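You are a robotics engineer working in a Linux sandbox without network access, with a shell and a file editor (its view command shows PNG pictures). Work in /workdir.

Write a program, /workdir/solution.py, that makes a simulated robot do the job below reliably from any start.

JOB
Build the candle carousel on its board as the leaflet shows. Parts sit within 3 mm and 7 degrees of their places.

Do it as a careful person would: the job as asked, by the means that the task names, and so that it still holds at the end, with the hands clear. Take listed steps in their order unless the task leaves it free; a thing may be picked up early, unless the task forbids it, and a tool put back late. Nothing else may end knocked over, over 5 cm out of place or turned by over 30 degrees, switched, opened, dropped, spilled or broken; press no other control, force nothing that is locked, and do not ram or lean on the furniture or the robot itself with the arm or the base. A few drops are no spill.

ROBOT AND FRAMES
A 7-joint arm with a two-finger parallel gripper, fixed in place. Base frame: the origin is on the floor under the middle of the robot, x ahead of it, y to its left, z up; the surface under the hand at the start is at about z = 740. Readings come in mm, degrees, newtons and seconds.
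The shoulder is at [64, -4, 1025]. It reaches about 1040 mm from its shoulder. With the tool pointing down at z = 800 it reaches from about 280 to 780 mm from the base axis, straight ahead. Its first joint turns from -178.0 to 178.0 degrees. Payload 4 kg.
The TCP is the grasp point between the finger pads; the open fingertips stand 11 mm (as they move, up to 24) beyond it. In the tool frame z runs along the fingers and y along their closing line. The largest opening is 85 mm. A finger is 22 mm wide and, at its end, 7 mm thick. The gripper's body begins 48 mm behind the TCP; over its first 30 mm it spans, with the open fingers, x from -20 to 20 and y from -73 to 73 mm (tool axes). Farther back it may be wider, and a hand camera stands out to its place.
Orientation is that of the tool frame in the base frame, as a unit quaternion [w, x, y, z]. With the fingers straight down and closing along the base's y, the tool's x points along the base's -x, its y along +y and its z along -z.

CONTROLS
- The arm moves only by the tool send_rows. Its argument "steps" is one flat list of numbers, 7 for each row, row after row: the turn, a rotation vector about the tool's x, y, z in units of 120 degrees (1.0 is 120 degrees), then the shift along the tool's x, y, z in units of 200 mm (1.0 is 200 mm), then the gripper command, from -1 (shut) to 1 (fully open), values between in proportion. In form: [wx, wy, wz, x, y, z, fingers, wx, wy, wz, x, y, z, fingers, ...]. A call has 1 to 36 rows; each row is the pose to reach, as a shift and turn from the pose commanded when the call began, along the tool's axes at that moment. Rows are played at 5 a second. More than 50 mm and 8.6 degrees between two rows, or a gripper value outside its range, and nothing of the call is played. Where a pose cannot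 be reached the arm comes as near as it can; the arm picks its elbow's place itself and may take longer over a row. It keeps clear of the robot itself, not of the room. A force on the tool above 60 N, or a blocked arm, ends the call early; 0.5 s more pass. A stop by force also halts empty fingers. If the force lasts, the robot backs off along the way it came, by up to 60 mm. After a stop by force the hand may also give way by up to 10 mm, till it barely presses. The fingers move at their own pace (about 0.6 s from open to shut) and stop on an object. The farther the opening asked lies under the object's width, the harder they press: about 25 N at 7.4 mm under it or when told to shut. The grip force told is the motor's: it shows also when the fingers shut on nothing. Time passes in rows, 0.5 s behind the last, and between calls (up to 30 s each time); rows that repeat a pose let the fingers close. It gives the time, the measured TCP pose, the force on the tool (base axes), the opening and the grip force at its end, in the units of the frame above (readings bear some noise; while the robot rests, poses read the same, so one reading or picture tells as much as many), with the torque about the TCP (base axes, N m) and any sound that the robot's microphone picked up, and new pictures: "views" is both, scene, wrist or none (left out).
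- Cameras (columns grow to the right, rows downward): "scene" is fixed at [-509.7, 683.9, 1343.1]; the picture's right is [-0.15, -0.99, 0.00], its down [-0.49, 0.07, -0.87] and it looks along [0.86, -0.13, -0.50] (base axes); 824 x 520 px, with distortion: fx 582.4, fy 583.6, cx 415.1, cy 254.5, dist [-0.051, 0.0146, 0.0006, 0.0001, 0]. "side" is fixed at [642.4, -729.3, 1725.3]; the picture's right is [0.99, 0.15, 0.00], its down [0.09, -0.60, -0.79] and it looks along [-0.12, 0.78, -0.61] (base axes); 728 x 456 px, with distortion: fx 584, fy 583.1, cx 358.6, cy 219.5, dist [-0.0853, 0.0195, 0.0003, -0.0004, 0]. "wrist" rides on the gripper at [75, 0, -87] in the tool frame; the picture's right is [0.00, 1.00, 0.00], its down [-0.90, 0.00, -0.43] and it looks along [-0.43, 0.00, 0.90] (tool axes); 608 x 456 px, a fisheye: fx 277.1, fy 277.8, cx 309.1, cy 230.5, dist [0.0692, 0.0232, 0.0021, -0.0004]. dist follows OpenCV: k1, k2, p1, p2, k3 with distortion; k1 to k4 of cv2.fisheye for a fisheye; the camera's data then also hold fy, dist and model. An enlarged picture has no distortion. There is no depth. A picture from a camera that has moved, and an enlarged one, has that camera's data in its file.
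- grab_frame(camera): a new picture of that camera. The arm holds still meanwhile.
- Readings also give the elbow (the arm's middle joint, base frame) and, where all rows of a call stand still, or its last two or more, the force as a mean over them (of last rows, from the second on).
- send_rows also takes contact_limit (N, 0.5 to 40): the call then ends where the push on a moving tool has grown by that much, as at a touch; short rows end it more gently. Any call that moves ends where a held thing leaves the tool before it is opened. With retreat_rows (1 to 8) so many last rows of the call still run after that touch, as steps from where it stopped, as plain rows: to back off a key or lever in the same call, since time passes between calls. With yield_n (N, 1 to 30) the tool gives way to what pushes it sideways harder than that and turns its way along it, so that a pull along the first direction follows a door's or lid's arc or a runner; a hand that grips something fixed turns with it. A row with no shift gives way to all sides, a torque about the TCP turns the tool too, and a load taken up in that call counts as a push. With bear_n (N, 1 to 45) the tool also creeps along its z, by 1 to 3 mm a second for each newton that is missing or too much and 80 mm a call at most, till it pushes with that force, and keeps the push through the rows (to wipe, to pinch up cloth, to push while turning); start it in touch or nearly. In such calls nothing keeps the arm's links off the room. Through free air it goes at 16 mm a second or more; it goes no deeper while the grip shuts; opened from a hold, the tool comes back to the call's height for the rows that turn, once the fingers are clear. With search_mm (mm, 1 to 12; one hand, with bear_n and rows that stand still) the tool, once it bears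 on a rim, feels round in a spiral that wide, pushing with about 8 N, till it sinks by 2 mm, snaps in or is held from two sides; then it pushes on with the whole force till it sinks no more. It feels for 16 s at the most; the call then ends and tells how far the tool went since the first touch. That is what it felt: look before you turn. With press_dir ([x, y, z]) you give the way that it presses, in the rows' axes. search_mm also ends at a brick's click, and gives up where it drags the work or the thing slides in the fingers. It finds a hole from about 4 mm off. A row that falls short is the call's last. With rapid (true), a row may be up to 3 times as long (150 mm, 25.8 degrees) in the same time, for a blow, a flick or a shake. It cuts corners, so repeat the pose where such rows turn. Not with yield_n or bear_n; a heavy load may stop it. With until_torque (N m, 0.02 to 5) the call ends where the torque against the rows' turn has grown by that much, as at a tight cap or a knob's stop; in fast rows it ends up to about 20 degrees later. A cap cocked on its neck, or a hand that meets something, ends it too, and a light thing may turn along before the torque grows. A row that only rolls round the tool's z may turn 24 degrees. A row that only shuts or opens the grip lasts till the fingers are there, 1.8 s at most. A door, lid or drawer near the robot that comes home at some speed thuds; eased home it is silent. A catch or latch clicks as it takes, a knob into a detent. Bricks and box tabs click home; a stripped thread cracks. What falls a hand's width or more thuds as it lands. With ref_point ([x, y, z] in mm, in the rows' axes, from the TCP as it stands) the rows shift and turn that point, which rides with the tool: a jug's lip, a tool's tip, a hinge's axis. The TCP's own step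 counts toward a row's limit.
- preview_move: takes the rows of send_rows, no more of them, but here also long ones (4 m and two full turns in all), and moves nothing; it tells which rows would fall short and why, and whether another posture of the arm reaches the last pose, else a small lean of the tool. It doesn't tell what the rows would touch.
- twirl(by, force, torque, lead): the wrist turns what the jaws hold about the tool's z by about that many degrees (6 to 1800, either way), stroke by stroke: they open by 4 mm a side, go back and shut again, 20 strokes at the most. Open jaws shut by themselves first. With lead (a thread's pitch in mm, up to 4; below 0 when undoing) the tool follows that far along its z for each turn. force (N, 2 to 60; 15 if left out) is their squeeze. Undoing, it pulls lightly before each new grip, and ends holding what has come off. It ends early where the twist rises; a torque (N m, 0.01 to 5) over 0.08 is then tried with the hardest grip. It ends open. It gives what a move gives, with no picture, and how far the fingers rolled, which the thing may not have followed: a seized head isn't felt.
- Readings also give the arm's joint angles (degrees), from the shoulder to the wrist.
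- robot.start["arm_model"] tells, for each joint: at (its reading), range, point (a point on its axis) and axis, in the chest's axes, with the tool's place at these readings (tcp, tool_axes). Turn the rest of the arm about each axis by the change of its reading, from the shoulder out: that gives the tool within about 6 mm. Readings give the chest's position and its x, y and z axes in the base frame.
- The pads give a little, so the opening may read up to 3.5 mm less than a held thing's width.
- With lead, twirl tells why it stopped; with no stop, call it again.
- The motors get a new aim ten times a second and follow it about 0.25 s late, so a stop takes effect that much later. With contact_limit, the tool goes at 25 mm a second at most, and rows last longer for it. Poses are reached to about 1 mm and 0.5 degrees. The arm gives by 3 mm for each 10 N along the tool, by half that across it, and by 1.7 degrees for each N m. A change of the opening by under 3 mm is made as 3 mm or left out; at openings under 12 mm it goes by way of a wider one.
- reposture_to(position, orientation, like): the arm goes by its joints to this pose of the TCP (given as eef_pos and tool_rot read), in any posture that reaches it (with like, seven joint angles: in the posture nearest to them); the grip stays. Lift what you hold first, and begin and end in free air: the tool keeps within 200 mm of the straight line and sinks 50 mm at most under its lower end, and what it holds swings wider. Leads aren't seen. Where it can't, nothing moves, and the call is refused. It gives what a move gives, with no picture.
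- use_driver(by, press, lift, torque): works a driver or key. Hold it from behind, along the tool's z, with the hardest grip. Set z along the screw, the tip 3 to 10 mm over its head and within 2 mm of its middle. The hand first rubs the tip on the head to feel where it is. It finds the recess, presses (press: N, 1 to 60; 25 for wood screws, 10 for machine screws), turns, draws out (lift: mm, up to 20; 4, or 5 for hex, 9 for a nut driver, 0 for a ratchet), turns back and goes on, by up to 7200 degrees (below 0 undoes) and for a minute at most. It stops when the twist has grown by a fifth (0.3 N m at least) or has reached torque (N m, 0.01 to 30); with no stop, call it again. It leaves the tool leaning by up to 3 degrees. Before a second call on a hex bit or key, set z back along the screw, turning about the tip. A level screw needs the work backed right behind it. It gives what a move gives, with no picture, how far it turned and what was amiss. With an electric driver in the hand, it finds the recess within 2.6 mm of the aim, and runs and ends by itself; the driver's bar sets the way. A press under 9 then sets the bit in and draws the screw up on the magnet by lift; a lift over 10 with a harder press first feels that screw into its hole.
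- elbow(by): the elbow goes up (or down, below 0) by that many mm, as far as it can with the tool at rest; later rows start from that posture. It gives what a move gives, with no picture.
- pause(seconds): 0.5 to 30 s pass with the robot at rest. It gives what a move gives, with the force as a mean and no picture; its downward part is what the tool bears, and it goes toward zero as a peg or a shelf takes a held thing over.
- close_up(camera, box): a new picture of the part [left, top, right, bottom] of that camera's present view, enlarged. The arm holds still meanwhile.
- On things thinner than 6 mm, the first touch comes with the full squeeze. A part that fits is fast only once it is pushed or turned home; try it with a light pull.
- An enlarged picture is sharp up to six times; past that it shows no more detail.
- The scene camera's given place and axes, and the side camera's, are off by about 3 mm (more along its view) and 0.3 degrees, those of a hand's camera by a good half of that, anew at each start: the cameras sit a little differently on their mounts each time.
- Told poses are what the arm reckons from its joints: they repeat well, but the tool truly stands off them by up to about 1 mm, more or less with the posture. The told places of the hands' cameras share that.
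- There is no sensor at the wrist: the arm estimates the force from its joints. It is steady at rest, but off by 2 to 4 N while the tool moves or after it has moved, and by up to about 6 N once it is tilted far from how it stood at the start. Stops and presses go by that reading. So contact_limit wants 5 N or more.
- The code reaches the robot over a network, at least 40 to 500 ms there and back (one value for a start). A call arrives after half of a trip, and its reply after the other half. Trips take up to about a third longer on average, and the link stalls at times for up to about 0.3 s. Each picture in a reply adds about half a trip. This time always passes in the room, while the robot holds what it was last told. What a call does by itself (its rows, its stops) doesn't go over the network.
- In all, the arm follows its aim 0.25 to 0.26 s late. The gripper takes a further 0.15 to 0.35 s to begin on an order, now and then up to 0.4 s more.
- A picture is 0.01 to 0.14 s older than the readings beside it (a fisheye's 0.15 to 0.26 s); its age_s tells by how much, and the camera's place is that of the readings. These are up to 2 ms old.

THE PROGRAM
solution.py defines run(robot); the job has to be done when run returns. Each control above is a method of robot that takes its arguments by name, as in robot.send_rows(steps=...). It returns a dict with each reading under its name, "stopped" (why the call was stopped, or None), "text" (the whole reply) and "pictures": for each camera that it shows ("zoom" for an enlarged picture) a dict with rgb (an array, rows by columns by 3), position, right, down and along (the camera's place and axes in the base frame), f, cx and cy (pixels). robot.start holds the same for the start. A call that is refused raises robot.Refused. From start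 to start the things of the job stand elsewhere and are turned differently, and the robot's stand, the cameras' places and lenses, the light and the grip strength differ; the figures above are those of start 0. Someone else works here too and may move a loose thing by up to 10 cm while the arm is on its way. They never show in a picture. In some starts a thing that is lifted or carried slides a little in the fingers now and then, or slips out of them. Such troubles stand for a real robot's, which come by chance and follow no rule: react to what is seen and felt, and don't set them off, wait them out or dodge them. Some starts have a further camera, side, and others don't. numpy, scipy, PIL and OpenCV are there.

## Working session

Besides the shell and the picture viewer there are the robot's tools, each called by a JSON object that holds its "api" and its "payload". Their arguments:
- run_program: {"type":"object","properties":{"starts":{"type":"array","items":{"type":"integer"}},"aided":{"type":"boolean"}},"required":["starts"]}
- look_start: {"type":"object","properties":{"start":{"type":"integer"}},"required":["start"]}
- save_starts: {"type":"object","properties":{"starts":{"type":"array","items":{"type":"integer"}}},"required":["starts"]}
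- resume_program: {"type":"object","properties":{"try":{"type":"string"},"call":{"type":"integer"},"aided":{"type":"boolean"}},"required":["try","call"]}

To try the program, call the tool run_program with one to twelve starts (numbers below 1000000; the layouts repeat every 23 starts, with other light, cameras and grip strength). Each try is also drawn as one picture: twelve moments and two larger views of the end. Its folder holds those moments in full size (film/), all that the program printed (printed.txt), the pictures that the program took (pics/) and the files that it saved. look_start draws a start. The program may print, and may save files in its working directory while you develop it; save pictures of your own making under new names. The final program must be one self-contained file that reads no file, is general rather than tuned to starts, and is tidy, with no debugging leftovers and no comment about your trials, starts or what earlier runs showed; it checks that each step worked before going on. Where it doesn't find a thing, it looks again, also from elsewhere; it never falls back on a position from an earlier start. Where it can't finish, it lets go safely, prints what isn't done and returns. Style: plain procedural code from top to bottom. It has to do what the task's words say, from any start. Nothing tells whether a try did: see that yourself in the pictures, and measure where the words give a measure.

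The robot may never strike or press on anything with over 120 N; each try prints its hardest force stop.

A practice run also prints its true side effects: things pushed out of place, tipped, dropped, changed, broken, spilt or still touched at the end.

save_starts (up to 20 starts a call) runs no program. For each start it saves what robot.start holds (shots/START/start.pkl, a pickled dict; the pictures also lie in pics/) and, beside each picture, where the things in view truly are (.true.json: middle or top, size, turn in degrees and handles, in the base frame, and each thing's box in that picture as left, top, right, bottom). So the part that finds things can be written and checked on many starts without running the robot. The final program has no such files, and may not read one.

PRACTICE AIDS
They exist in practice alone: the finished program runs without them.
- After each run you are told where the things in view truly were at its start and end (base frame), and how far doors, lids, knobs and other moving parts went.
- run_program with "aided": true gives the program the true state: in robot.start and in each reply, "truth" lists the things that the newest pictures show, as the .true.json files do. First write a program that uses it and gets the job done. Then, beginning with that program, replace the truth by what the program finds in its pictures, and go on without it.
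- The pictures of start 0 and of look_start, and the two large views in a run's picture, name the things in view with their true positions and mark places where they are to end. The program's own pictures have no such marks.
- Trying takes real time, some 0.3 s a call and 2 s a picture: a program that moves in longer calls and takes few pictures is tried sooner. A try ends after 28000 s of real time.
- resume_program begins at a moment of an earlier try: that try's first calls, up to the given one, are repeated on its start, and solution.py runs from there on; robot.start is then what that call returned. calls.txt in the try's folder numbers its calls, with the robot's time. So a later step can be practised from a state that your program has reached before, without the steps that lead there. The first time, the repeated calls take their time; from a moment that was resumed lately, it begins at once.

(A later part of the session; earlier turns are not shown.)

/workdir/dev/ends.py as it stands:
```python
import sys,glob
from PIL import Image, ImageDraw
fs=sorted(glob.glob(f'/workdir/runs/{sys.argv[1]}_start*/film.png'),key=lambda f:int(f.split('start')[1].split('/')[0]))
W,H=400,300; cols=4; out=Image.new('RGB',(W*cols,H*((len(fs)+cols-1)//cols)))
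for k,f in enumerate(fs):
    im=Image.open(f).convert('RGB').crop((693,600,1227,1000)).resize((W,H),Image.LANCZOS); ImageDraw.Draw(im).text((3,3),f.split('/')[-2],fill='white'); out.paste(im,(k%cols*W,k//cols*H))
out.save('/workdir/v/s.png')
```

{"api": "run_program", "payload": {"starts": [146,147,148,149,150,151,152,153,154,155,156,157]}}

```text
start 146: the program ran to its end; ended at 1111 s after 542 calls; force stops 0; side effects: none; picture: runs/028_start146/film.png
truly, at the start (base frame, mm): carousel tealight middle [153.0, 582.0, 761.0], turned 165.0 degrees; carousel tealight middle [69.0, 587.0, 761.0], turned 140.0 degrees; carousel tealight middle [114.0, 421.0, 756.0], turned -30.0 degrees; carousel tealight middle [214.0, 352.0, 761.0], turned -53.0 degrees; carousel post middle [587.0, 361.0, 832.0], turned -45.0 degrees; carousel post middle [633.0, 315.0, 832.0], turned -45.0 degrees; carousel turntable middle [589.0, 112.0, 776.0], turned 103.0 degrees; little tree middle [657.0, 389.0, 777.0], turned 71.0 degrees; little tree middle [515.0, 255.0, 789.0], turned -98.0 degrees; little tree middle [598.0, 294.0, 789.0], turned -31.0 degrees; carousel beam middle [393.0, 201.0, 757.0], turned -37.0 degrees; carousel spindle middle [738.0, 357.0, 757.0], turned 90.0 degrees; carousel hub middle [256.0, 470.0, 778.0], turned -133.0 degrees; carousel vane middle [-9.0, 539.0, 746.0], turned -76.0 degrees; carousel vane middle [225.0, 677.0, 768.0], turned 45.0 degrees; carousel vane middle [258.0, 644.0, 768.0], turned 45.0 degrees
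truly, at the end (base frame, mm): carousel tealight middle [314.0, 400.0, 773.0], turned 172.0 degrees; carousel tealight middle [385.0, 330.0, 773.0], turned 147.0 degrees; carousel tealight middle [385.0, 470.0, 773.0], turned -43.0 degrees; carousel tealight middle [456.0, 400.0, 773.0], turned -24.0 degrees; carousel post middle [432.0, 353.0, 828.0], turned -36.0 degrees; carousel post middle [338.0, 447.0, 828.0], turned -19.0 degrees; carousel turntable middle [385.0, 400.0, 782.0], turned -162.0 degrees; little tree middle [365.0, 377.0, 813.0], turned 85.0 degrees; little tree middle [416.0, 393.0, 813.0], turned -108.0 degrees; little tree middle [376.0, 430.0, 813.0], turned 143.0 degrees; carousel beam middle [386.0, 400.0, 890.0], turned 135.0 degrees; carousel spindle middle [385.0, 401.0, 875.0], turned -105.0 degrees; carousel hub middle [385.0, 402.0, 962.0], turned -106.0 degrees; carousel vane middle [366.0, 336.0, 952.0], turned -106.0 degrees; carousel vane middle [404.0, 468.0, 951.0], turned 74.0 degrees; carousel vane middle [318.0, 385.0, 952.0], turned -166.0 degrees
At 516 s: the beam has slipped out of the fingers.
At 653 s: the spindle is not where it was seen.
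The carousel is built.

start 147: the program ran to its end; ended at 1172 s after 518 calls; force stops 0; side effects: none; picture: runs/028_start147/film.png
truly, at the start (base frame, mm): carousel tealight middle [52.0, 555.0, 756.0], turned -15.0 degrees; carousel tealight middle [125.0, 530.0, 761.0], turned -156.0 degrees; carousel tealight middle [190.0, 487.0, 761.0], turned 164.0 degrees; carousel tealight middle [258.0, 393.0, 761.0], turned -58.0 degrees; carousel post middle [622.0, 396.0, 832.0], turned -45.0 degrees; carousel post middle [668.0, 350.0, 832.0], turned -45.0 degrees; carousel turntable middle [609.0, 91.0, 775.0], turned 119.0 degrees; little tree middle [525.0, 140.0, 789.0], turned 47.0 degrees; little tree middle [595.0, 251.0, 789.0], turned -92.0 degrees; little tree middle [739.0, 379.0, 777.0], turned -89.0 degrees; carousel beam middle [450.0, 252.0, 757.0], turned 24.0 degrees; carousel spindle middle [705.0, 221.0, 764.0], turned -51.0 degrees; carousel hub middle [272.0, 538.0, 778.0], turned -78.0 degrees; carousel vane middle [228.0, 745.0, 768.0], turned 45.0 degrees; carousel vane middle [261.0, 712.0, 768.0], turned 45.0 degrees; carousel vane middle [293.0, 680.0, 768.0], turned 45.0 degrees
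truly, at the end (base frame, mm): carousel tealight middle [421.0, 365.0, 773.0], turned -101.0 degrees; carousel tealight middle [349.0, 435.0, 773.0], turned -148.0 degrees; carousel tealight middle [420.0, 506.0, 773.0], turned -175.0 degrees; carousel tealight middle [491.0, 435.0, 773.0], turned -38.0 degrees; carousel post middle [467.0, 389.0, 828.0], turned 173.0 degrees; carousel post middle [374.0, 482.0, 828.0], turned 149.0 degrees; carousel turntable middle [420.0, 435.0, 782.0], turned 75.0 degrees; little tree middle [412.0, 465.0, 813.0], turned 106.0 degrees; little tree middle [450.0, 427.0, 813.0], turned -95.0 degrees; little tree middle [398.0, 413.0, 813.0], turned 162.0 degrees; carousel beam middle [421.0, 436.0, 890.0], turned 135.0 degrees; carousel spindle middle [421.0, 435.0, 875.0], turned 113.0 degrees; carousel hub middle [421.0, 435.0, 962.0], turned -105.0 degrees; carousel vane middle [404.0, 369.0, 952.0], turned -105.0 degrees; carousel vane middle [439.0, 502.0, 951.0], turned 75.0 degrees; carousel vane middle [355.0, 417.0, 952.0], turned -165.0 degrees
At 910 s: the vane has slipped out of the fingers.
The carousel is built.

start 148: the program ran to its end; ended at 1063 s after 493 calls; force stops 0; side effects: none; picture: runs/028_start148/film.png
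truly, at the start (base frame, mm): carousel tealight middle [149.0, 384.0, 755.0], turned -141.0 degrees; carousel tealight middle [202.0, 559.0, 761.0], turned 100.0 degrees; carousel tealight middle [242.0, 335.0, 761.0], turned -87.0 degrees; carousel tealight middle [313.0, 267.0, 761.0], turned 9.0 degrees; carousel post middle [657.0, 290.0, 832.0], turned -45.0 degrees; carousel post middle [703.0, 244.0, 832.0], turned -45.0 degrees; carousel turntable middle [695.0, 44.0, 776.0], turned -146.0 degrees; little tree middle [721.0, 328.0, 777.0], turned -30.0 degrees; little tree middle [585.0, 36.0, 789.0], turned -26.0 degrees; little tree middle [608.0, 279.0, 789.0], turned -60.0 degrees; carousel beam middle [525.0, 120.0, 757.0], turned -172.0 degrees; carousel spindle middle [796.0, 197.0, 757.0], turned 174.0 degrees; carousel hub middle [293.0, 449.0, 778.0], turned -45.0 degrees; carousel vane middle [117.0, 460.0, 754.0], turned -137.0 degrees; carousel vane middle [296.0, 606.0, 768.0], turned 45.0 degrees; carousel vane middle [328.0, 574.0, 768.0], turned 45.0 degrees
truly, at the end (base frame, mm): carousel tealight middle [385.0, 330.0, 773.0], turned 145.0 degrees; carousel tealight middle [456.0, 258.0, 773.0], turned 121.0 degrees; carousel tealight middle [457.0, 401.0, 773.0], turned -64.0 degrees; carousel tealight middle [526.0, 329.0, 773.0], turned -35.0 degrees; carousel post middle [502.0, 282.0, 828.0], turned -46.0 degrees; carousel post middle [409.0, 376.0, 828.0], turned 87.0 degrees; carousel turntable middle [456.0, 329.0, 782.0], turned -44.0 degrees; little tree middle [448.0, 359.0, 813.0], turned -6.0 degrees; little tree middle [435.0, 307.0, 813.0], turned 7.0 degrees; little tree middle [486.0, 321.0, 813.0], turned 166.0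 degrees; carousel beam middle [456.0, 329.0, 890.0], turned 135.0 degrees; carousel spindle middle [457.0, 329.0, 875.0], turned -147.0 degrees; carousel hub middle [457.0, 328.0, 962.0], turned -46.0 degrees; carousel vane middle [438.0, 261.0, 951.0], turned -106.0 degrees; carousel vane middle [475.0, 394.0, 952.0], turned 74.0 degrees; carousel vane middle [390.0, 311.0, 952.0], turned -166.0 degrees
The carousel is built.

start 149: the program ran to its end; ended at 1135 s after 512 calls; force stops 0; side effects: none; picture: runs/028_start149/film.png
truly, at the start (base frame, mm): carousel tealight middle [65.0, 601.0, 761.0], turned 123.0 degrees; carousel tealight middle [138.0, 537.0, 761.0], turned 157.0 degrees; carousel tealight middle [281.0, 352.0, 761.0], turned -49.0 degrees; carousel tealight middle [199.0, 470.0, 761.0], turned -156.0 degrees; carousel post middle [622.0, 396.0, 832.0], turned -45.0 degrees; carousel post middle [668.0, 350.0, 832.0], turned -45.0 degrees; carousel turntable middle [549.0, 105.0, 776.0], turned 23.0 degrees; little tree middle [678.0, 299.0, 789.0], turned 139.0 degrees; little tree middle [721.0, 487.0, 751.0], turned 166.0 degrees; little tree middle [740.0, 375.0, 777.0], turned -73.0 degrees; carousel beam middle [465.0, 256.0, 757.0], turned -150.0 degrees; carousel spindle middle [604.0, 223.0, 764.0], turned -151.0 degrees; carousel hub middle [258.0, 555.0, 778.0], turned -45.0 degrees; carousel vane middle [254.0, 773.0, 762.0], turned 83.0 degrees; carousel vane middle [143.0, 663.0, 755.0], turned 146.0 degrees; carousel vane middle [293.0, 680.0, 768.0], turned 45.0 degrees
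truly, at the end (base frame, mm): carousel tealight middle [421.0, 364.0, 773.0], turned 128.0 degrees; carousel tealight middle [350.0, 435.0, 773.0], turned 169.0 degrees; carousel tealight middle [492.0, 436.0, 773.0], turned -17.0 degrees; carousel tealight middle [421.0, 507.0, 773.0], turned -132.0 degrees; carousel post middle [467.0, 389.0, 828.0], turned 25.0 degrees; carousel post middle [374.0, 482.0, 828.0], turned 144.0 degrees; carousel turntable middle [421.0, 435.0, 782.0], turned 73.0 degrees; little tree middle [414.0, 465.0, 813.0], turned -163.0 degrees; little tree middle [451.0, 426.0, 813.0], turned 134.0 degrees; little tree middle [398.0, 414.0, 813.0], turned -160.0 degrees; carousel beam middle [421.0, 435.0, 890.0], turned -45.0 degrees; carousel spindle middle [421.0, 436.0, 875.0], turned 103.0 degrees; carousel hub middle [421.0, 436.0, 962.0], turned -45.0 degrees; carousel vane middle [403.0, 370.0, 952.0], turned -105.0 degrees; carousel vane middle [439.0, 503.0, 951.0], turned 75.0 degrees; carousel vane middle [354.0, 419.0, 952.0], turned -165.0 degrees
The carousel is built.

start 150: the program ran to its end; ended at 961 s after 480 calls; force stops 0; side effects: none; picture: runs/028_start150/film.png
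truly, at the start (base frame, mm): carousel tealight middle [150.0, 472.0, 761.0], turned -69.0 degrees; carousel tealight middle [203.0, 504.0, 761.0], turned 39.0 degrees; carousel tealight middle [187.0, 340.0, 761.0], turned -41.0 degrees; carousel tealight middle [220.0, 248.0, 757.0], turned -44.0 degrees; carousel post middle [622.0, 255.0, 832.0], turned -45.0 degrees; carousel post middle [668.0, 209.0, 832.0], turned -45.0 degrees; carousel turntable middle [624.0, -4.0, 776.0], turned 85.0 degrees; little tree middle [800.0, 170.0, 777.0], turned 72.0 degrees; little tree middle [737.0, 133.0, 789.0], turned -148.0 degrees; little tree middle [677.0, 311.0, 777.0], turned -175.0 degrees; carousel beam middle [461.0, 54.0, 757.0], turned -84.0 degrees; carousel spindle middle [726.0, 282.0, 752.0], turned 21.0 degrees; carousel hub middle [243.0, 440.0, 778.0], turned 24.0 degrees; carousel vane middle [276.0, 654.0, 753.0], turned 65.0 degrees; carousel vane middle [78.0, 390.0, 750.0], turned -46.0 degrees; carousel vane middle [293.0, 538.0, 768.0], turned 45.0 degrees
truly, at the end (base frame, mm): carousel tealight middle [421.0, 223.0, 773.0], turned -152.0 degrees; carousel tealight middle [350.0, 294.0, 773.0], turned 77.0 degrees; carousel tealight middle [420.0, 364.0, 773.0], turned -11.0 degrees; carousel tealight middle [491.0, 294.0, 773.0], turned -30.0 degrees; carousel post middle [467.0, 247.0, 828.0], turned -36.0 degrees; carousel post middle [374.0, 340.0, 828.0], turned -17.0 degrees; carousel turntable middle [421.0, 294.0, 782.0], turned 76.0 degrees; little tree middle [399.0, 272.0, 813.0], turned -115.0 degrees; little tree middle [412.0, 324.0, 813.0], turned -69.0 degrees; little tree middle [451.0, 286.0, 813.0], turned 162.0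 degrees; carousel beam middle [421.0, 293.0, 890.0], turned 135.0 degrees; carousel spindle middle [421.0, 293.0, 875.0], turned 51.0 degrees; carousel hub middle [421.0, 292.0, 962.0], turned 16.0 degrees; carousel vane middle [404.0, 225.0, 951.0], turned -104.0 degrees; carousel vane middle [438.0, 359.0, 952.0], turned 76.0 degrees; carousel vane middle [355.0, 273.0, 951.0], turned -164.0 degrees
The carousel is built.

start 151: the program ran to its end; ended at 1004 s after 466 calls; force stops 0; side effects: none; picture: runs/028_start151/film.png
truly, at the start (base frame, mm): carousel tealight middle [97.0, 594.0, 761.0], turned -168.0 degrees; carousel tealight middle [62.0, 467.0, 755.0], turned -98.0 degrees; carousel tealight middle [199.0, 427.0, 761.0], turned -35.0 degrees; carousel tealight middle [111.0, 425.0, 756.0], turned 113.0 degrees; carousel post middle [587.0, 361.0, 832.0], turned -45.0 degrees; carousel post middle [633.0, 315.0, 832.0], turned -45.0 degrees; carousel turntable middle [570.0, 32.0, 763.0], turned 163.0 degrees; little tree middle [663.0, 173.0, 789.0], turned 106.0 degrees; little tree middle [444.0, 96.0, 777.0], turned 12.0 degrees; little tree middle [506.0, 327.0, 789.0], turned 150.0 degrees; carousel beam middle [463.0, 216.0, 757.0], turned 45.0 degrees; carousel spindle middle [696.0, 319.0, 759.0], turned -153.0 degrees; carousel hub middle [223.0, 520.0, 778.0], turned -45.0 degrees; carousel vane middle [193.0, 709.0, 768.0], turned 45.0 degrees; carousel vane middle [225.0, 677.0, 768.0], turned 45.0 degrees; carousel vane middle [258.0, 644.0, 768.0], turned 45.0 degrees
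truly, at the end (base frame, mm): carousel tealight middle [385.0, 328.0, 773.0], turned -163.0 degrees; carousel tealight middle [314.0, 399.0, 773.0], turned -132.0 degrees; carousel tealight middle [456.0, 400.0, 773.0], turned -9.0 degrees; carousel tealight middle [385.0, 471.0, 773.0], turned 66.0 degrees; carousel post middle [432.0, 353.0, 828.0], turned -35.0 degrees; carousel post middle [339.0, 446.0, 828.0], turned -18.0 degrees; carousel turntable middle [385.0, 400.0, 782.0], turned -165.0 degrees; little tree middle [364.0, 378.0, 813.0], turned 142.0 degrees; little tree middle [377.0, 430.0, 813.0], turned 93.0 degrees; little tree middle [415.0, 392.0, 813.0], turned 105.0 degrees; carousel beam middle [385.0, 400.0, 890.0], turned 135.0 degrees; carousel spindle middle [386.0, 400.0, 875.0], turned -132.0 degrees; carousel hub middle [386.0, 401.0, 962.0], turned -45.0 degrees; carousel vane middle [368.0, 334.0, 952.0], turned -105.0 degrees; carousel vane middle [403.0, 467.0, 951.0], turned 75.0 degrees; carousel vane middle [319.0, 383.0, 952.0], turned -165.0 degrees
The carousel is built.

start 152: the program ran to its end; ended at 1316 s after 616 calls; force stops 0; side effects: none; picture: runs/028_start152/film.png
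truly, at the start (base frame, mm): carousel tealight middle [327.0, 365.0, 756.0], turned 63.0 degrees; carousel tealight middle [344.0, 429.0, 761.0], turned -67.0 degrees; carousel tealight middle [380.0, 274.0, 761.0], turned -87.0 degrees; carousel tealight middle [357.0, 194.0, 761.0], turned 95.0 degrees; carousel post middle [620.0, -110.0, 832.0], turned -90.0 degrees; carousel post middle [620.0, -175.0, 832.0], turned -90.0 degrees; carousel turntable middle [371.0, -244.0, 776.0], turned -145.0 degrees; little tree middle [555.0, -86.0, 789.0], turned 57.0 degrees; little tree middle [510.0, -304.0, 789.0], turned -174.0 degrees; little tree middle [738.0, -258.0, 751.0], turned 86.0 degrees; carousel beam middle [430.0, -125.0, 757.0], turned 0.0 degrees; carousel spindle middle [570.0, -250.0, 764.0], turned 1.0 degrees; carousel hub middle [479.0, 213.0, 778.0], turned -30.0 degrees; carousel vane middle [588.0, 415.0, 768.0], turned 0.0 degrees; carousel vane middle [588.0, 369.0, 768.0], turned 0.0 degrees; carousel vane middle [466.0, 384.0, 763.0], turned -62.0 degrees
truly, at the end (base frame, mm): carousel tealight middle [455.0, 110.0, 773.0], turned -122.0 degrees; carousel tealight middle [455.0, 10.0, 773.0], turned -82.0 degrees; carousel tealight middle [555.0, 110.0, 773.0], turned -85.0 degrees; carousel tealight middle [555.0, 10.0, 773.0], turned 101.0 degrees; carousel post middle [505.0, -6.0, 828.0], turned -73.0 degrees; carousel post middle [505.0, 126.0, 828.0], turned -64.0 degrees; carousel turntable middle [505.0, 60.0, 782.0], turned -90.0 degrees; little tree middle [521.0, 87.0, 813.0], turned 83.0 degrees; little tree middle [474.0, 60.0, 813.0], turned -120.0 degrees; little tree middle [521.0, 33.0, 813.0], turned -179.0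 degrees; carousel beam middle [505.0, 60.0, 891.0], turned 90.0 degrees; carousel spindle middle [505.0, 59.0, 875.0], turned 30.0 degrees; carousel hub middle [505.0, 58.0, 962.0], turned -30.0 degrees; carousel vane middle [445.0, 24.0, 951.0], turned -150.0 degrees; carousel vane middle [445.0, 93.0, 952.0], turned 150.0 degrees; carousel vane middle [564.0, 93.0, 952.0], turned 30.0 degrees
At 158 s: the tealight has slipped out of the fingers.
The carousel is built.

start 153: the program ran to its end; ended at 1186 s after 532 calls; force stops 0; side effects: none; picture: runs/028_start153/film.png
truly, at the start (base frame, mm): carousel tealight middle [72.0, 528.0, 761.0], turned -105.0 degrees; carousel tealight middle [221.0, 310.0, 755.0], turned 31.0 degrees; carousel tealight middle [160.0, 377.0, 756.0], turned 111.0 degrees; carousel tealight middle [215.0, 422.0, 761.0], turned -45.0 degrees; carousel post middle [587.0, 361.0, 832.0], turned -45.0 degrees; carousel post middle [633.0, 315.0, 832.0], turned -45.0 degrees; carousel turntable middle [585.0, 88.0, 776.0], turned 155.0 degrees; little tree middle [507.0, 161.0, 789.0], turned -55.0 degrees; little tree middle [807.0, 306.0, 751.0], turned 123.0 degrees; little tree middle [629.0, 242.0, 789.0], turned 129.0 degrees; carousel beam middle [452.0, 203.0, 757.0], turned 36.0 degrees; carousel spindle middle [669.0, 372.0, 757.0], turned -103.0 degrees; carousel hub middle [223.0, 520.0, 778.0], turned -45.0 degrees; carousel vane middle [193.0, 709.0, 768.0], turned 45.0 degrees; carousel vane middle [225.0, 677.0, 768.0], turned 45.0 degrees; carousel vane middle [124.0, 621.0, 757.0], turned 115.0 degrees
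truly, at the end (base frame, mm): carousel tealight middle [386.0, 329.0, 773.0], turned -147.0 degrees; carousel tealight middle [385.0, 470.0, 773.0], turned -42.0 degrees; carousel tealight middle [315.0, 400.0, 773.0], turned 32.0 degrees; carousel tealight middle [456.0, 400.0, 773.0], turned -23.0 degrees; carousel post middle [432.0, 353.0, 828.0], turned -29.0 degrees; carousel post middle [339.0, 446.0, 828.0], turned -14.0 degrees; carousel turntable middle [386.0, 400.0, 782.0], turned -165.0 degrees; little tree middle [378.0, 430.0, 813.0], turned 19.0 degrees; little tree middle [416.0, 392.0, 813.0], turned -104.0 degrees; little tree middle [364.0, 378.0, 813.0], turned 142.0 degrees; carousel beam middle [386.0, 399.0, 890.0], turned 135.0 degrees; carousel spindle middle [386.0, 400.0, 875.0], turned -75.0 degrees; carousel hub middle [387.0, 400.0, 962.0], turned -45.0 degrees; carousel vane middle [369.0, 333.0, 952.0], turned -105.0 degrees; carousel vane middle [320.0, 382.0, 952.0], turned -165.0 degrees; carousel vane middle [404.0, 466.0, 951.0], turned 75.0 degrees
The carousel is built.

start 154: the program ran to its end; ended at 1124 s after 550 calls; force stops 0; side effects: none; picture: runs/028_start154/film.png
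truly, at the start (base frame, mm): carousel tealight middle [315.0, 288.0, 761.0], turned 10.0 degrees; carousel tealight middle [295.0, 374.0, 761.0], turned -18.0 degrees; carousel tealight middle [314.0, 47.0, 761.0], turned -169.0 degrees; carousel tealight middle [291.0, 170.0, 761.0], turned -16.0 degrees; carousel post middle [570.0, -160.0, 832.0], turned -90.0 degrees; carousel post middle [570.0, -225.0, 832.0], turned -90.0 degrees; carousel turntable middle [315.0, -357.0, 775.0], turned -163.0 degrees; little tree middle [699.0, -162.0, 752.0], turned -84.0 degrees; little tree middle [315.0, -257.0, 789.0], turned 61.0 degrees; little tree middle [616.0, -137.0, 789.0], turned 44.0 degrees; carousel beam middle [380.0, -175.0, 757.0], turned 0.0 degrees; carousel spindle middle [449.0, -350.0, 757.0], turned 23.0 degrees; carousel hub middle [425.0, 210.0, 778.0], turned -90.0 degrees; carousel vane middle [538.0, 365.0, 768.0], turned 0.0 degrees; carousel vane middle [538.0, 319.0, 768.0], turned 0.0 degrees; carousel vane middle [415.0, 381.0, 753.0], turned 90.0 degrees
truly, at the end (base frame, mm): carousel tealight middle [405.0, 60.0, 773.0], turned 7.0 degrees; carousel tealight middle [405.0, -39.0, 773.0], turned -116.0 degrees; carousel tealight middle [505.0, -39.0, 773.0], turned -162.0 degrees; carousel tealight middle [504.0, 60.0, 773.0], turned -24.0 degrees; carousel post middle [455.0, -55.0, 828.0], turned -88.0 degrees; carousel post middle [454.0, 77.0, 828.0], turned -58.0 degrees; carousel turntable middle [455.0, 11.0, 782.0], turned -90.0 degrees; little tree middle [470.0, -16.0, 813.0], turned -41.0 degrees; little tree middle [424.0, 11.0, 813.0], turned 108.0 degrees; little tree middle [471.0, 37.0, 813.0], turned 107.0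 degrees; carousel beam middle [455.0, 10.0, 890.0], turned 90.0 degrees; carousel spindle middle [455.0, 10.0, 875.0], turned 39.0 degrees; carousel hub middle [455.0, 9.0, 962.0], turned -90.0 degrees; carousel vane middle [515.0, 43.0, 952.0], turned 30.0 degrees; carousel vane middle [395.0, 44.0, 952.0], turned 150.0 degrees; carousel vane middle [395.0, -25.0, 951.0], turned -150.0 degrees
The carousel is built.

start 155: the program ran to its end; ended at 1162 s after 538 calls; force stops 0; side effects: none; picture: runs/028_start155/film.png
truly, at the start (base frame, mm): carousel tealight middle [28.0, 588.0, 761.0], turned 1.0 degrees; carousel tealight middle [131.0, 578.0, 761.0], turned 162.0 degrees; carousel tealight middle [196.0, 548.0, 761.0], turned -100.0 degrees; carousel tealight middle [162.0, 407.0, 761.0], turned -51.0 degrees; carousel post middle [551.0, 396.0, 832.0], turned -45.0 degrees; carousel post middle [597.0, 350.0, 832.0], turned -45.0 degrees; carousel turntable middle [562.0, 206.0, 776.0], turned 151.0 degrees; little tree middle [457.0, 103.0, 789.0], turned 5.0 degrees; little tree middle [721.0, 407.0, 752.0], turned -55.0 degrees; little tree middle [383.0, 201.0, 789.0], turned 35.0 degrees; carousel beam middle [365.0, 256.0, 757.0], turned 37.0 degrees; carousel spindle middle [471.0, 244.0, 769.0], turned -38.0 degrees; carousel hub middle [226.0, 305.0, 774.0], turned -37.0 degrees; carousel vane middle [157.0, 745.0, 768.0], turned 45.0 degrees; carousel vane middle [190.0, 712.0, 768.0], turned 45.0 degrees; carousel vane middle [222.0, 680.0, 768.0], turned 45.0 degrees
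truly, at the end (base frame, mm): carousel tealight middle [350.0, 364.0, 773.0], turned 6.0 degrees; carousel tealight middle [279.0, 435.0, 773.0], turned 175.0 degrees; carousel tealight middle [351.0, 506.0, 773.0], turned -91.0 degrees; carousel tealight middle [421.0, 435.0, 773.0], turned -43.0 degrees; carousel post middle [396.0, 388.0, 828.0], turned -40.0 degrees; carousel post middle [303.0, 482.0, 828.0], turned -20.0 degrees; carousel turntable middle [350.0, 435.0, 782.0], turned -164.0 degrees; little tree middle [328.0, 413.0, 813.0], turned 43.0 degrees; little tree middle [380.0, 428.0, 813.0], turned 33.0 degrees; little tree middle [341.0, 465.0, 813.0], turned 95.0 degrees; carousel beam middle [350.0, 435.0, 890.0], turned 135.0 degrees; carousel spindle middle [350.0, 435.0, 875.0], turned -138.0 degrees; carousel hub middle [351.0, 436.0, 962.0], turned 75.0 degrees; carousel vane middle [333.0, 369.0, 952.0], turned -105.0 degrees; carousel vane middle [369.0, 502.0, 951.0], turned 75.0 degrees; carousel vane middle [284.0, 418.0, 952.0], turned -165.0 degrees
The carousel is built.

start 156: the program ran to its end; ended at 1179 s after 551 calls; force stops 0; side effects: none; picture: runs/028_start156/film.png
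truly, at the start (base frame, mm): carousel tealight middle [6.0, 599.0, 761.0], turned 15.0 degrees; carousel tealight middle [73.0, 494.0, 761.0], turned -22.0 degrees; carousel tealight middle [80.0, 405.0, 761.0], turned 127.0 degrees; carousel tealight middle [185.0, 344.0, 761.0], turned 129.0 degrees; carousel post middle [516.0, 361.0, 832.0], turned -45.0 degrees; carousel post middle [562.0, 315.0, 832.0], turned -45.0 degrees; carousel turntable middle [531.0, 98.0, 776.0], turned 152.0 degrees; little tree middle [715.0, 330.0, 751.0], turned 112.0 degrees; little tree middle [471.0, 207.0, 789.0], turned 73.0 degrees; little tree middle [484.0, 340.0, 789.0], turned 50.0 degrees; carousel beam middle [358.0, 161.0, 757.0], turned -52.0 degrees; carousel spindle middle [643.0, 367.0, 752.0], turned 69.0 degrees; carousel hub middle [166.0, 460.0, 778.0], turned 59.0 degrees; carousel vane middle [122.0, 709.0, 768.0], turned 45.0 degrees; carousel vane middle [154.0, 677.0, 768.0], turned 45.0 degrees; carousel vane middle [187.0, 644.0, 768.0], turned 45.0 degrees
truly, at the end (base frame, mm): carousel tealight middle [315.0, 329.0, 773.0], turned 7.0 degrees; carousel tealight middle [244.0, 400.0, 773.0], turned -108.0 degrees; carousel tealight middle [315.0, 471.0, 773.0], turned 125.0 degrees; carousel tealight middle [386.0, 400.0, 773.0], turned 146.0 degrees; carousel post middle [362.0, 353.0, 828.0], turned -42.0 degrees; carousel post middle [268.0, 447.0, 828.0], turned -17.0 degrees; carousel turntable middle [315.0, 400.0, 782.0], turned -162.0 degrees; little tree middle [294.0, 377.0, 813.0], turned -160.0 degrees; little tree middle [305.0, 429.0, 813.0], turned 123.0 degrees; little tree middle [345.0, 393.0, 813.0], turned 70.0 degrees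; carousel beam middle [315.0, 400.0, 890.0], turned 135.0 degrees; carousel spindle middle [316.0, 400.0, 875.0], turned -169.0 degrees; carousel hub middle [316.0, 400.0, 962.0], turned 15.0 degrees; carousel vane middle [299.0, 333.0, 952.0], turned -105.0 degrees; carousel vane middle [334.0, 466.0, 951.0], turned 75.0 degrees; carousel vane middle [250.0, 382.0, 952.0], turned -165.0 degrees
At 463 s: no room to lay the tree down.
At 1124 s: the hand was stopped on its way.
The carousel is built.

start 157: the program ran to its end; ended at 1587 s after 719 calls; force stops 0; side effects: none; picture: runs/028_start157/film.png
truly, at the start (base frame, mm): carousel tealight middle [127.0, 475.0, 755.0], turned -108.0 degrees; carousel tealight middle [175.0, 516.0, 761.0], turned -31.0 degrees; carousel tealight middle [221.0, 458.0, 761.0], turned 164.0 degrees; carousel tealight middle [277.0, 392.0, 761.0], turned 66.0 degrees; carousel post middle [657.0, 361.0, 832.0], turned -45.0 degrees; carousel post middle [703.0, 315.0, 832.0], turned -45.0 degrees; carousel turntable middle [590.0, 164.0, 776.0], turned 64.0 degrees; little tree middle [816.0, 310.0, 777.0], turned -6.0 degrees; little tree middle [740.0, 192.0, 789.0], turned 85.0 degrees; little tree middle [784.0, 318.0, 757.0], turned 139.0 degrees; carousel beam middle [533.0, 216.0, 757.0], turned 45.0 degrees; carousel spindle middle [614.0, 302.0, 767.0], turned -9.0 degrees; carousel hub middle [293.0, 520.0, 778.0], turned -45.0 degrees; carousel vane middle [263.0, 709.0, 768.0], turned 45.0 degrees; carousel vane middle [332.0, 647.0, 763.0], turned 169.0 degrees; carousel vane middle [168.0, 588.0, 763.0], turned -128.0 degrees
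truly, at the end (base frame, mm): carousel tealight middle [456.0, 328.0, 773.0], turned -109.0 degrees; carousel tealight middle [385.0, 400.0, 773.0], turned -122.0 degrees; carousel tealight middle [456.0, 471.0, 773.0], turned 176.0 degrees; carousel tealight middle [527.0, 399.0, 773.0], turned 7.0 degrees; carousel post middle [502.0, 353.0, 828.0], turned 34.0 degrees; carousel post middle [409.0, 446.0, 828.0], turned -105.0 degrees; carousel turntable middle [456.0, 400.0, 782.0], turned 76.0 degrees; little tree middle [447.0, 430.0, 813.0], turned -119.0 degrees; little tree middle [486.0, 393.0, 813.0], turned 89.0 degrees; little tree middle [434.0, 378.0, 813.0], turned 47.0 degrees; carousel beam middle [456.0, 400.0, 890.0], turned 135.0 degrees; carousel spindle middle [456.0, 400.0, 875.0], turned -94.0 degrees; carousel hub middle [457.0, 400.0, 962.0], turned -44.0 degrees; carousel vane middle [440.0, 333.0, 952.0], turned -104.0 degrees; carousel vane middle [523.0, 418.0, 951.0], turned 16.0 degrees; carousel vane middle [474.0, 467.0, 951.0], turned 76.0 degrees
At 225 s: the tealight has slipped out of the fingers.
At 987 s: the vane has slipped out of the fingers.
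At 1255 s: the fingers missed the vane.
At 1382 s: no room to lay the vane down.
The carousel is built.
```

```bash
cd /workdir && ls runs | tail -15 && grep -n "stopped on its way" -B12 -A12 runs/028_start156/log.txt | head -80
```

```text
027_start1109
027_start144
027_start145
028_start146
028_start147
028_start148
028_start149
028_start150
028_start151
028_start152
028_start153
028_start154
028_start155
028_start156
028_start157
1681-seated vane share 0.83 painted 0.96 yaw 0.24
1682-   kept 151 seated
1683-   stands [-0.01  0.53  1.27] tilt 2.82
1684-travel [ 307.68  367.46 1025.78] [ 280.64  250.09 1098.73] 1025.78 [ 20.73 -11.16   0.   116.01 -33.75  63.89 -10.96] 
1685-reading 1116.5 [ 281.09  249.6  1099.5 ] [0.1, -2.0, 0.0] 19.9 0.0 [53.6, -13.5, 25.1, 116.6, -25.9, 59.2, -20.4] None []
1686-   aim error [ 0.4 -0.5  0.8] 0.04 17 {}
1687-reading 1117.5 [ 281.09  249.6  1099.4 ] [0.0, -2.0, 0.0] 19.9 0.1 [53.6, -13.5, 25.1, 116.6, -25.9, 59.2, -20.4] None ['out of reach, approached as far as the arm can: row 1']
1688-reading 1118.6 [ 281.09  249.6  1099.5 ] [-0.1, -2.2, -0.2] 19.9 0.0 [53.6, -13.5, 25.1, 116.6, -25.9, 59.2, -20.4] None []
1689-   aim error [ 0.4 -0.5  0.8] 0.04 2 {}
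1690-travel [ 280.64  250.09 1098.73] [ 159.03  433.95 1093.29] 1093.29 [100.82  27.06   0.    76.    35.8   96.44  38.2 ] 
1691-reading 1124.1 [ 181.29  407.   1083.4 ] [0.5, -1.6, 1.5] 19.9 0.0 [93.4, 24.2, -1.8, 78.5, 30.5, 94.6, 33.7] stopped in row 22: the arm was blocked (arm near the robot's body); the commanded pose is now the measured one ['stops so far: 1', "stopped in row 22: the arm was blocked (arm near the robot's body); the commanded pose is now the measured one"]
1692-   aim error [ 22.3 -26.9  -9.9] 11.57 26 {}
1693:TROUBLE the hand was stopped on its way
1694-travel [ 182.25  407.32 1082.68] [ 214.06  413.92 1125.34] 1082.68 [87.35 18.55  0.   75.39 26.07 91.47 52.9 ] 
1695-reading 1126.4 [ 214.39  412.   1125.9 ] [-0.4, 0.1, 1.5] 19.9 0.0 [84.6, 18.7, -3.6, 74.9, 26.6, 92.3, 52.0] None ['stops so far: 1']
1696-   aim error [ 0.3 -1.9  0.6] 0.71 7 {}
1697-travel [ 214.29  412.58 1125.73] [ 280.64  250.09 1098.73] 1098.73 [ 20.73 -11.16   0.   116.01 -33.75  63.89 -10.96] 
1698-reading 1132.8 [ 280.59  249.7  1098.5 ] [0.2, -1.3, 1.4] 19.9 0.0 [48.6, -13.0, 21.5, 117.0, -27.6, 59.5, -18.4] None ['stops so far: 1']
1699-   aim error [-0.1 -0.4 -0.2] 0.35 26 {}
1700-reading 1133.8 [ 280.59  249.7  1098.5 ] [0.3, -1.5, 1.2] 19.9 0.2 [48.6, -13.0, 21.5, 117.0, -27.6, 59.5, -18.4] None ['out of reach, approached as far as the arm can: row 1', 'stops so far: 1']
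1701-reading 1134.9 [ 280.59  249.7  1098.5 ] [0.2, -1.4, 1.4] 19.9 0.0 [48.6, -13.0, 21.5, 117.0, -27.6, 59.5, -18.4] None ['stops so far: 1']
1702-   aim error [-0.1 -0.4 -0.2] 0.35 2 {}
1703-travel [ 280.64  250.09 1098.73] [ 418.29  243.59 1073.  ] 1073.0 [  8.73  29.18   0.    79.   -37.03  97.07  12.03] 
1704-reading 1138.2 [ 417.99  242.8  1072.  ] [-0.2, -0.9, 1.7] 19.9 0.0 [23.9, 30.2, 25.1, 80.0, -45.4, 103.7, 19.8] None ['stops so far: 1']
1705-   aim error [-0.3 -0.8 -1. ] 0.39 10 {}
```

```bash
cd /workdir && python dev/ends.py 028; awk 'length>125 {print FILENAME": "FNR": "length}' src/*.py
```

```text
src/d_vision.py: 428: 129
src/e_arm.py: 52: 233
src/g_look.py: 67: 144
src/g_look.py: 274: 174
src/g_look.py: 345: 165
src/g_look.py: 346: 128
src/h_act.py: 102: 243
src/h_act.py: 127: 128
src/h_act.py: 176: 198
src/h_act.py: 212: 127
src/h_act.py: 357: 176
src/h_act.py: 585: 135
```

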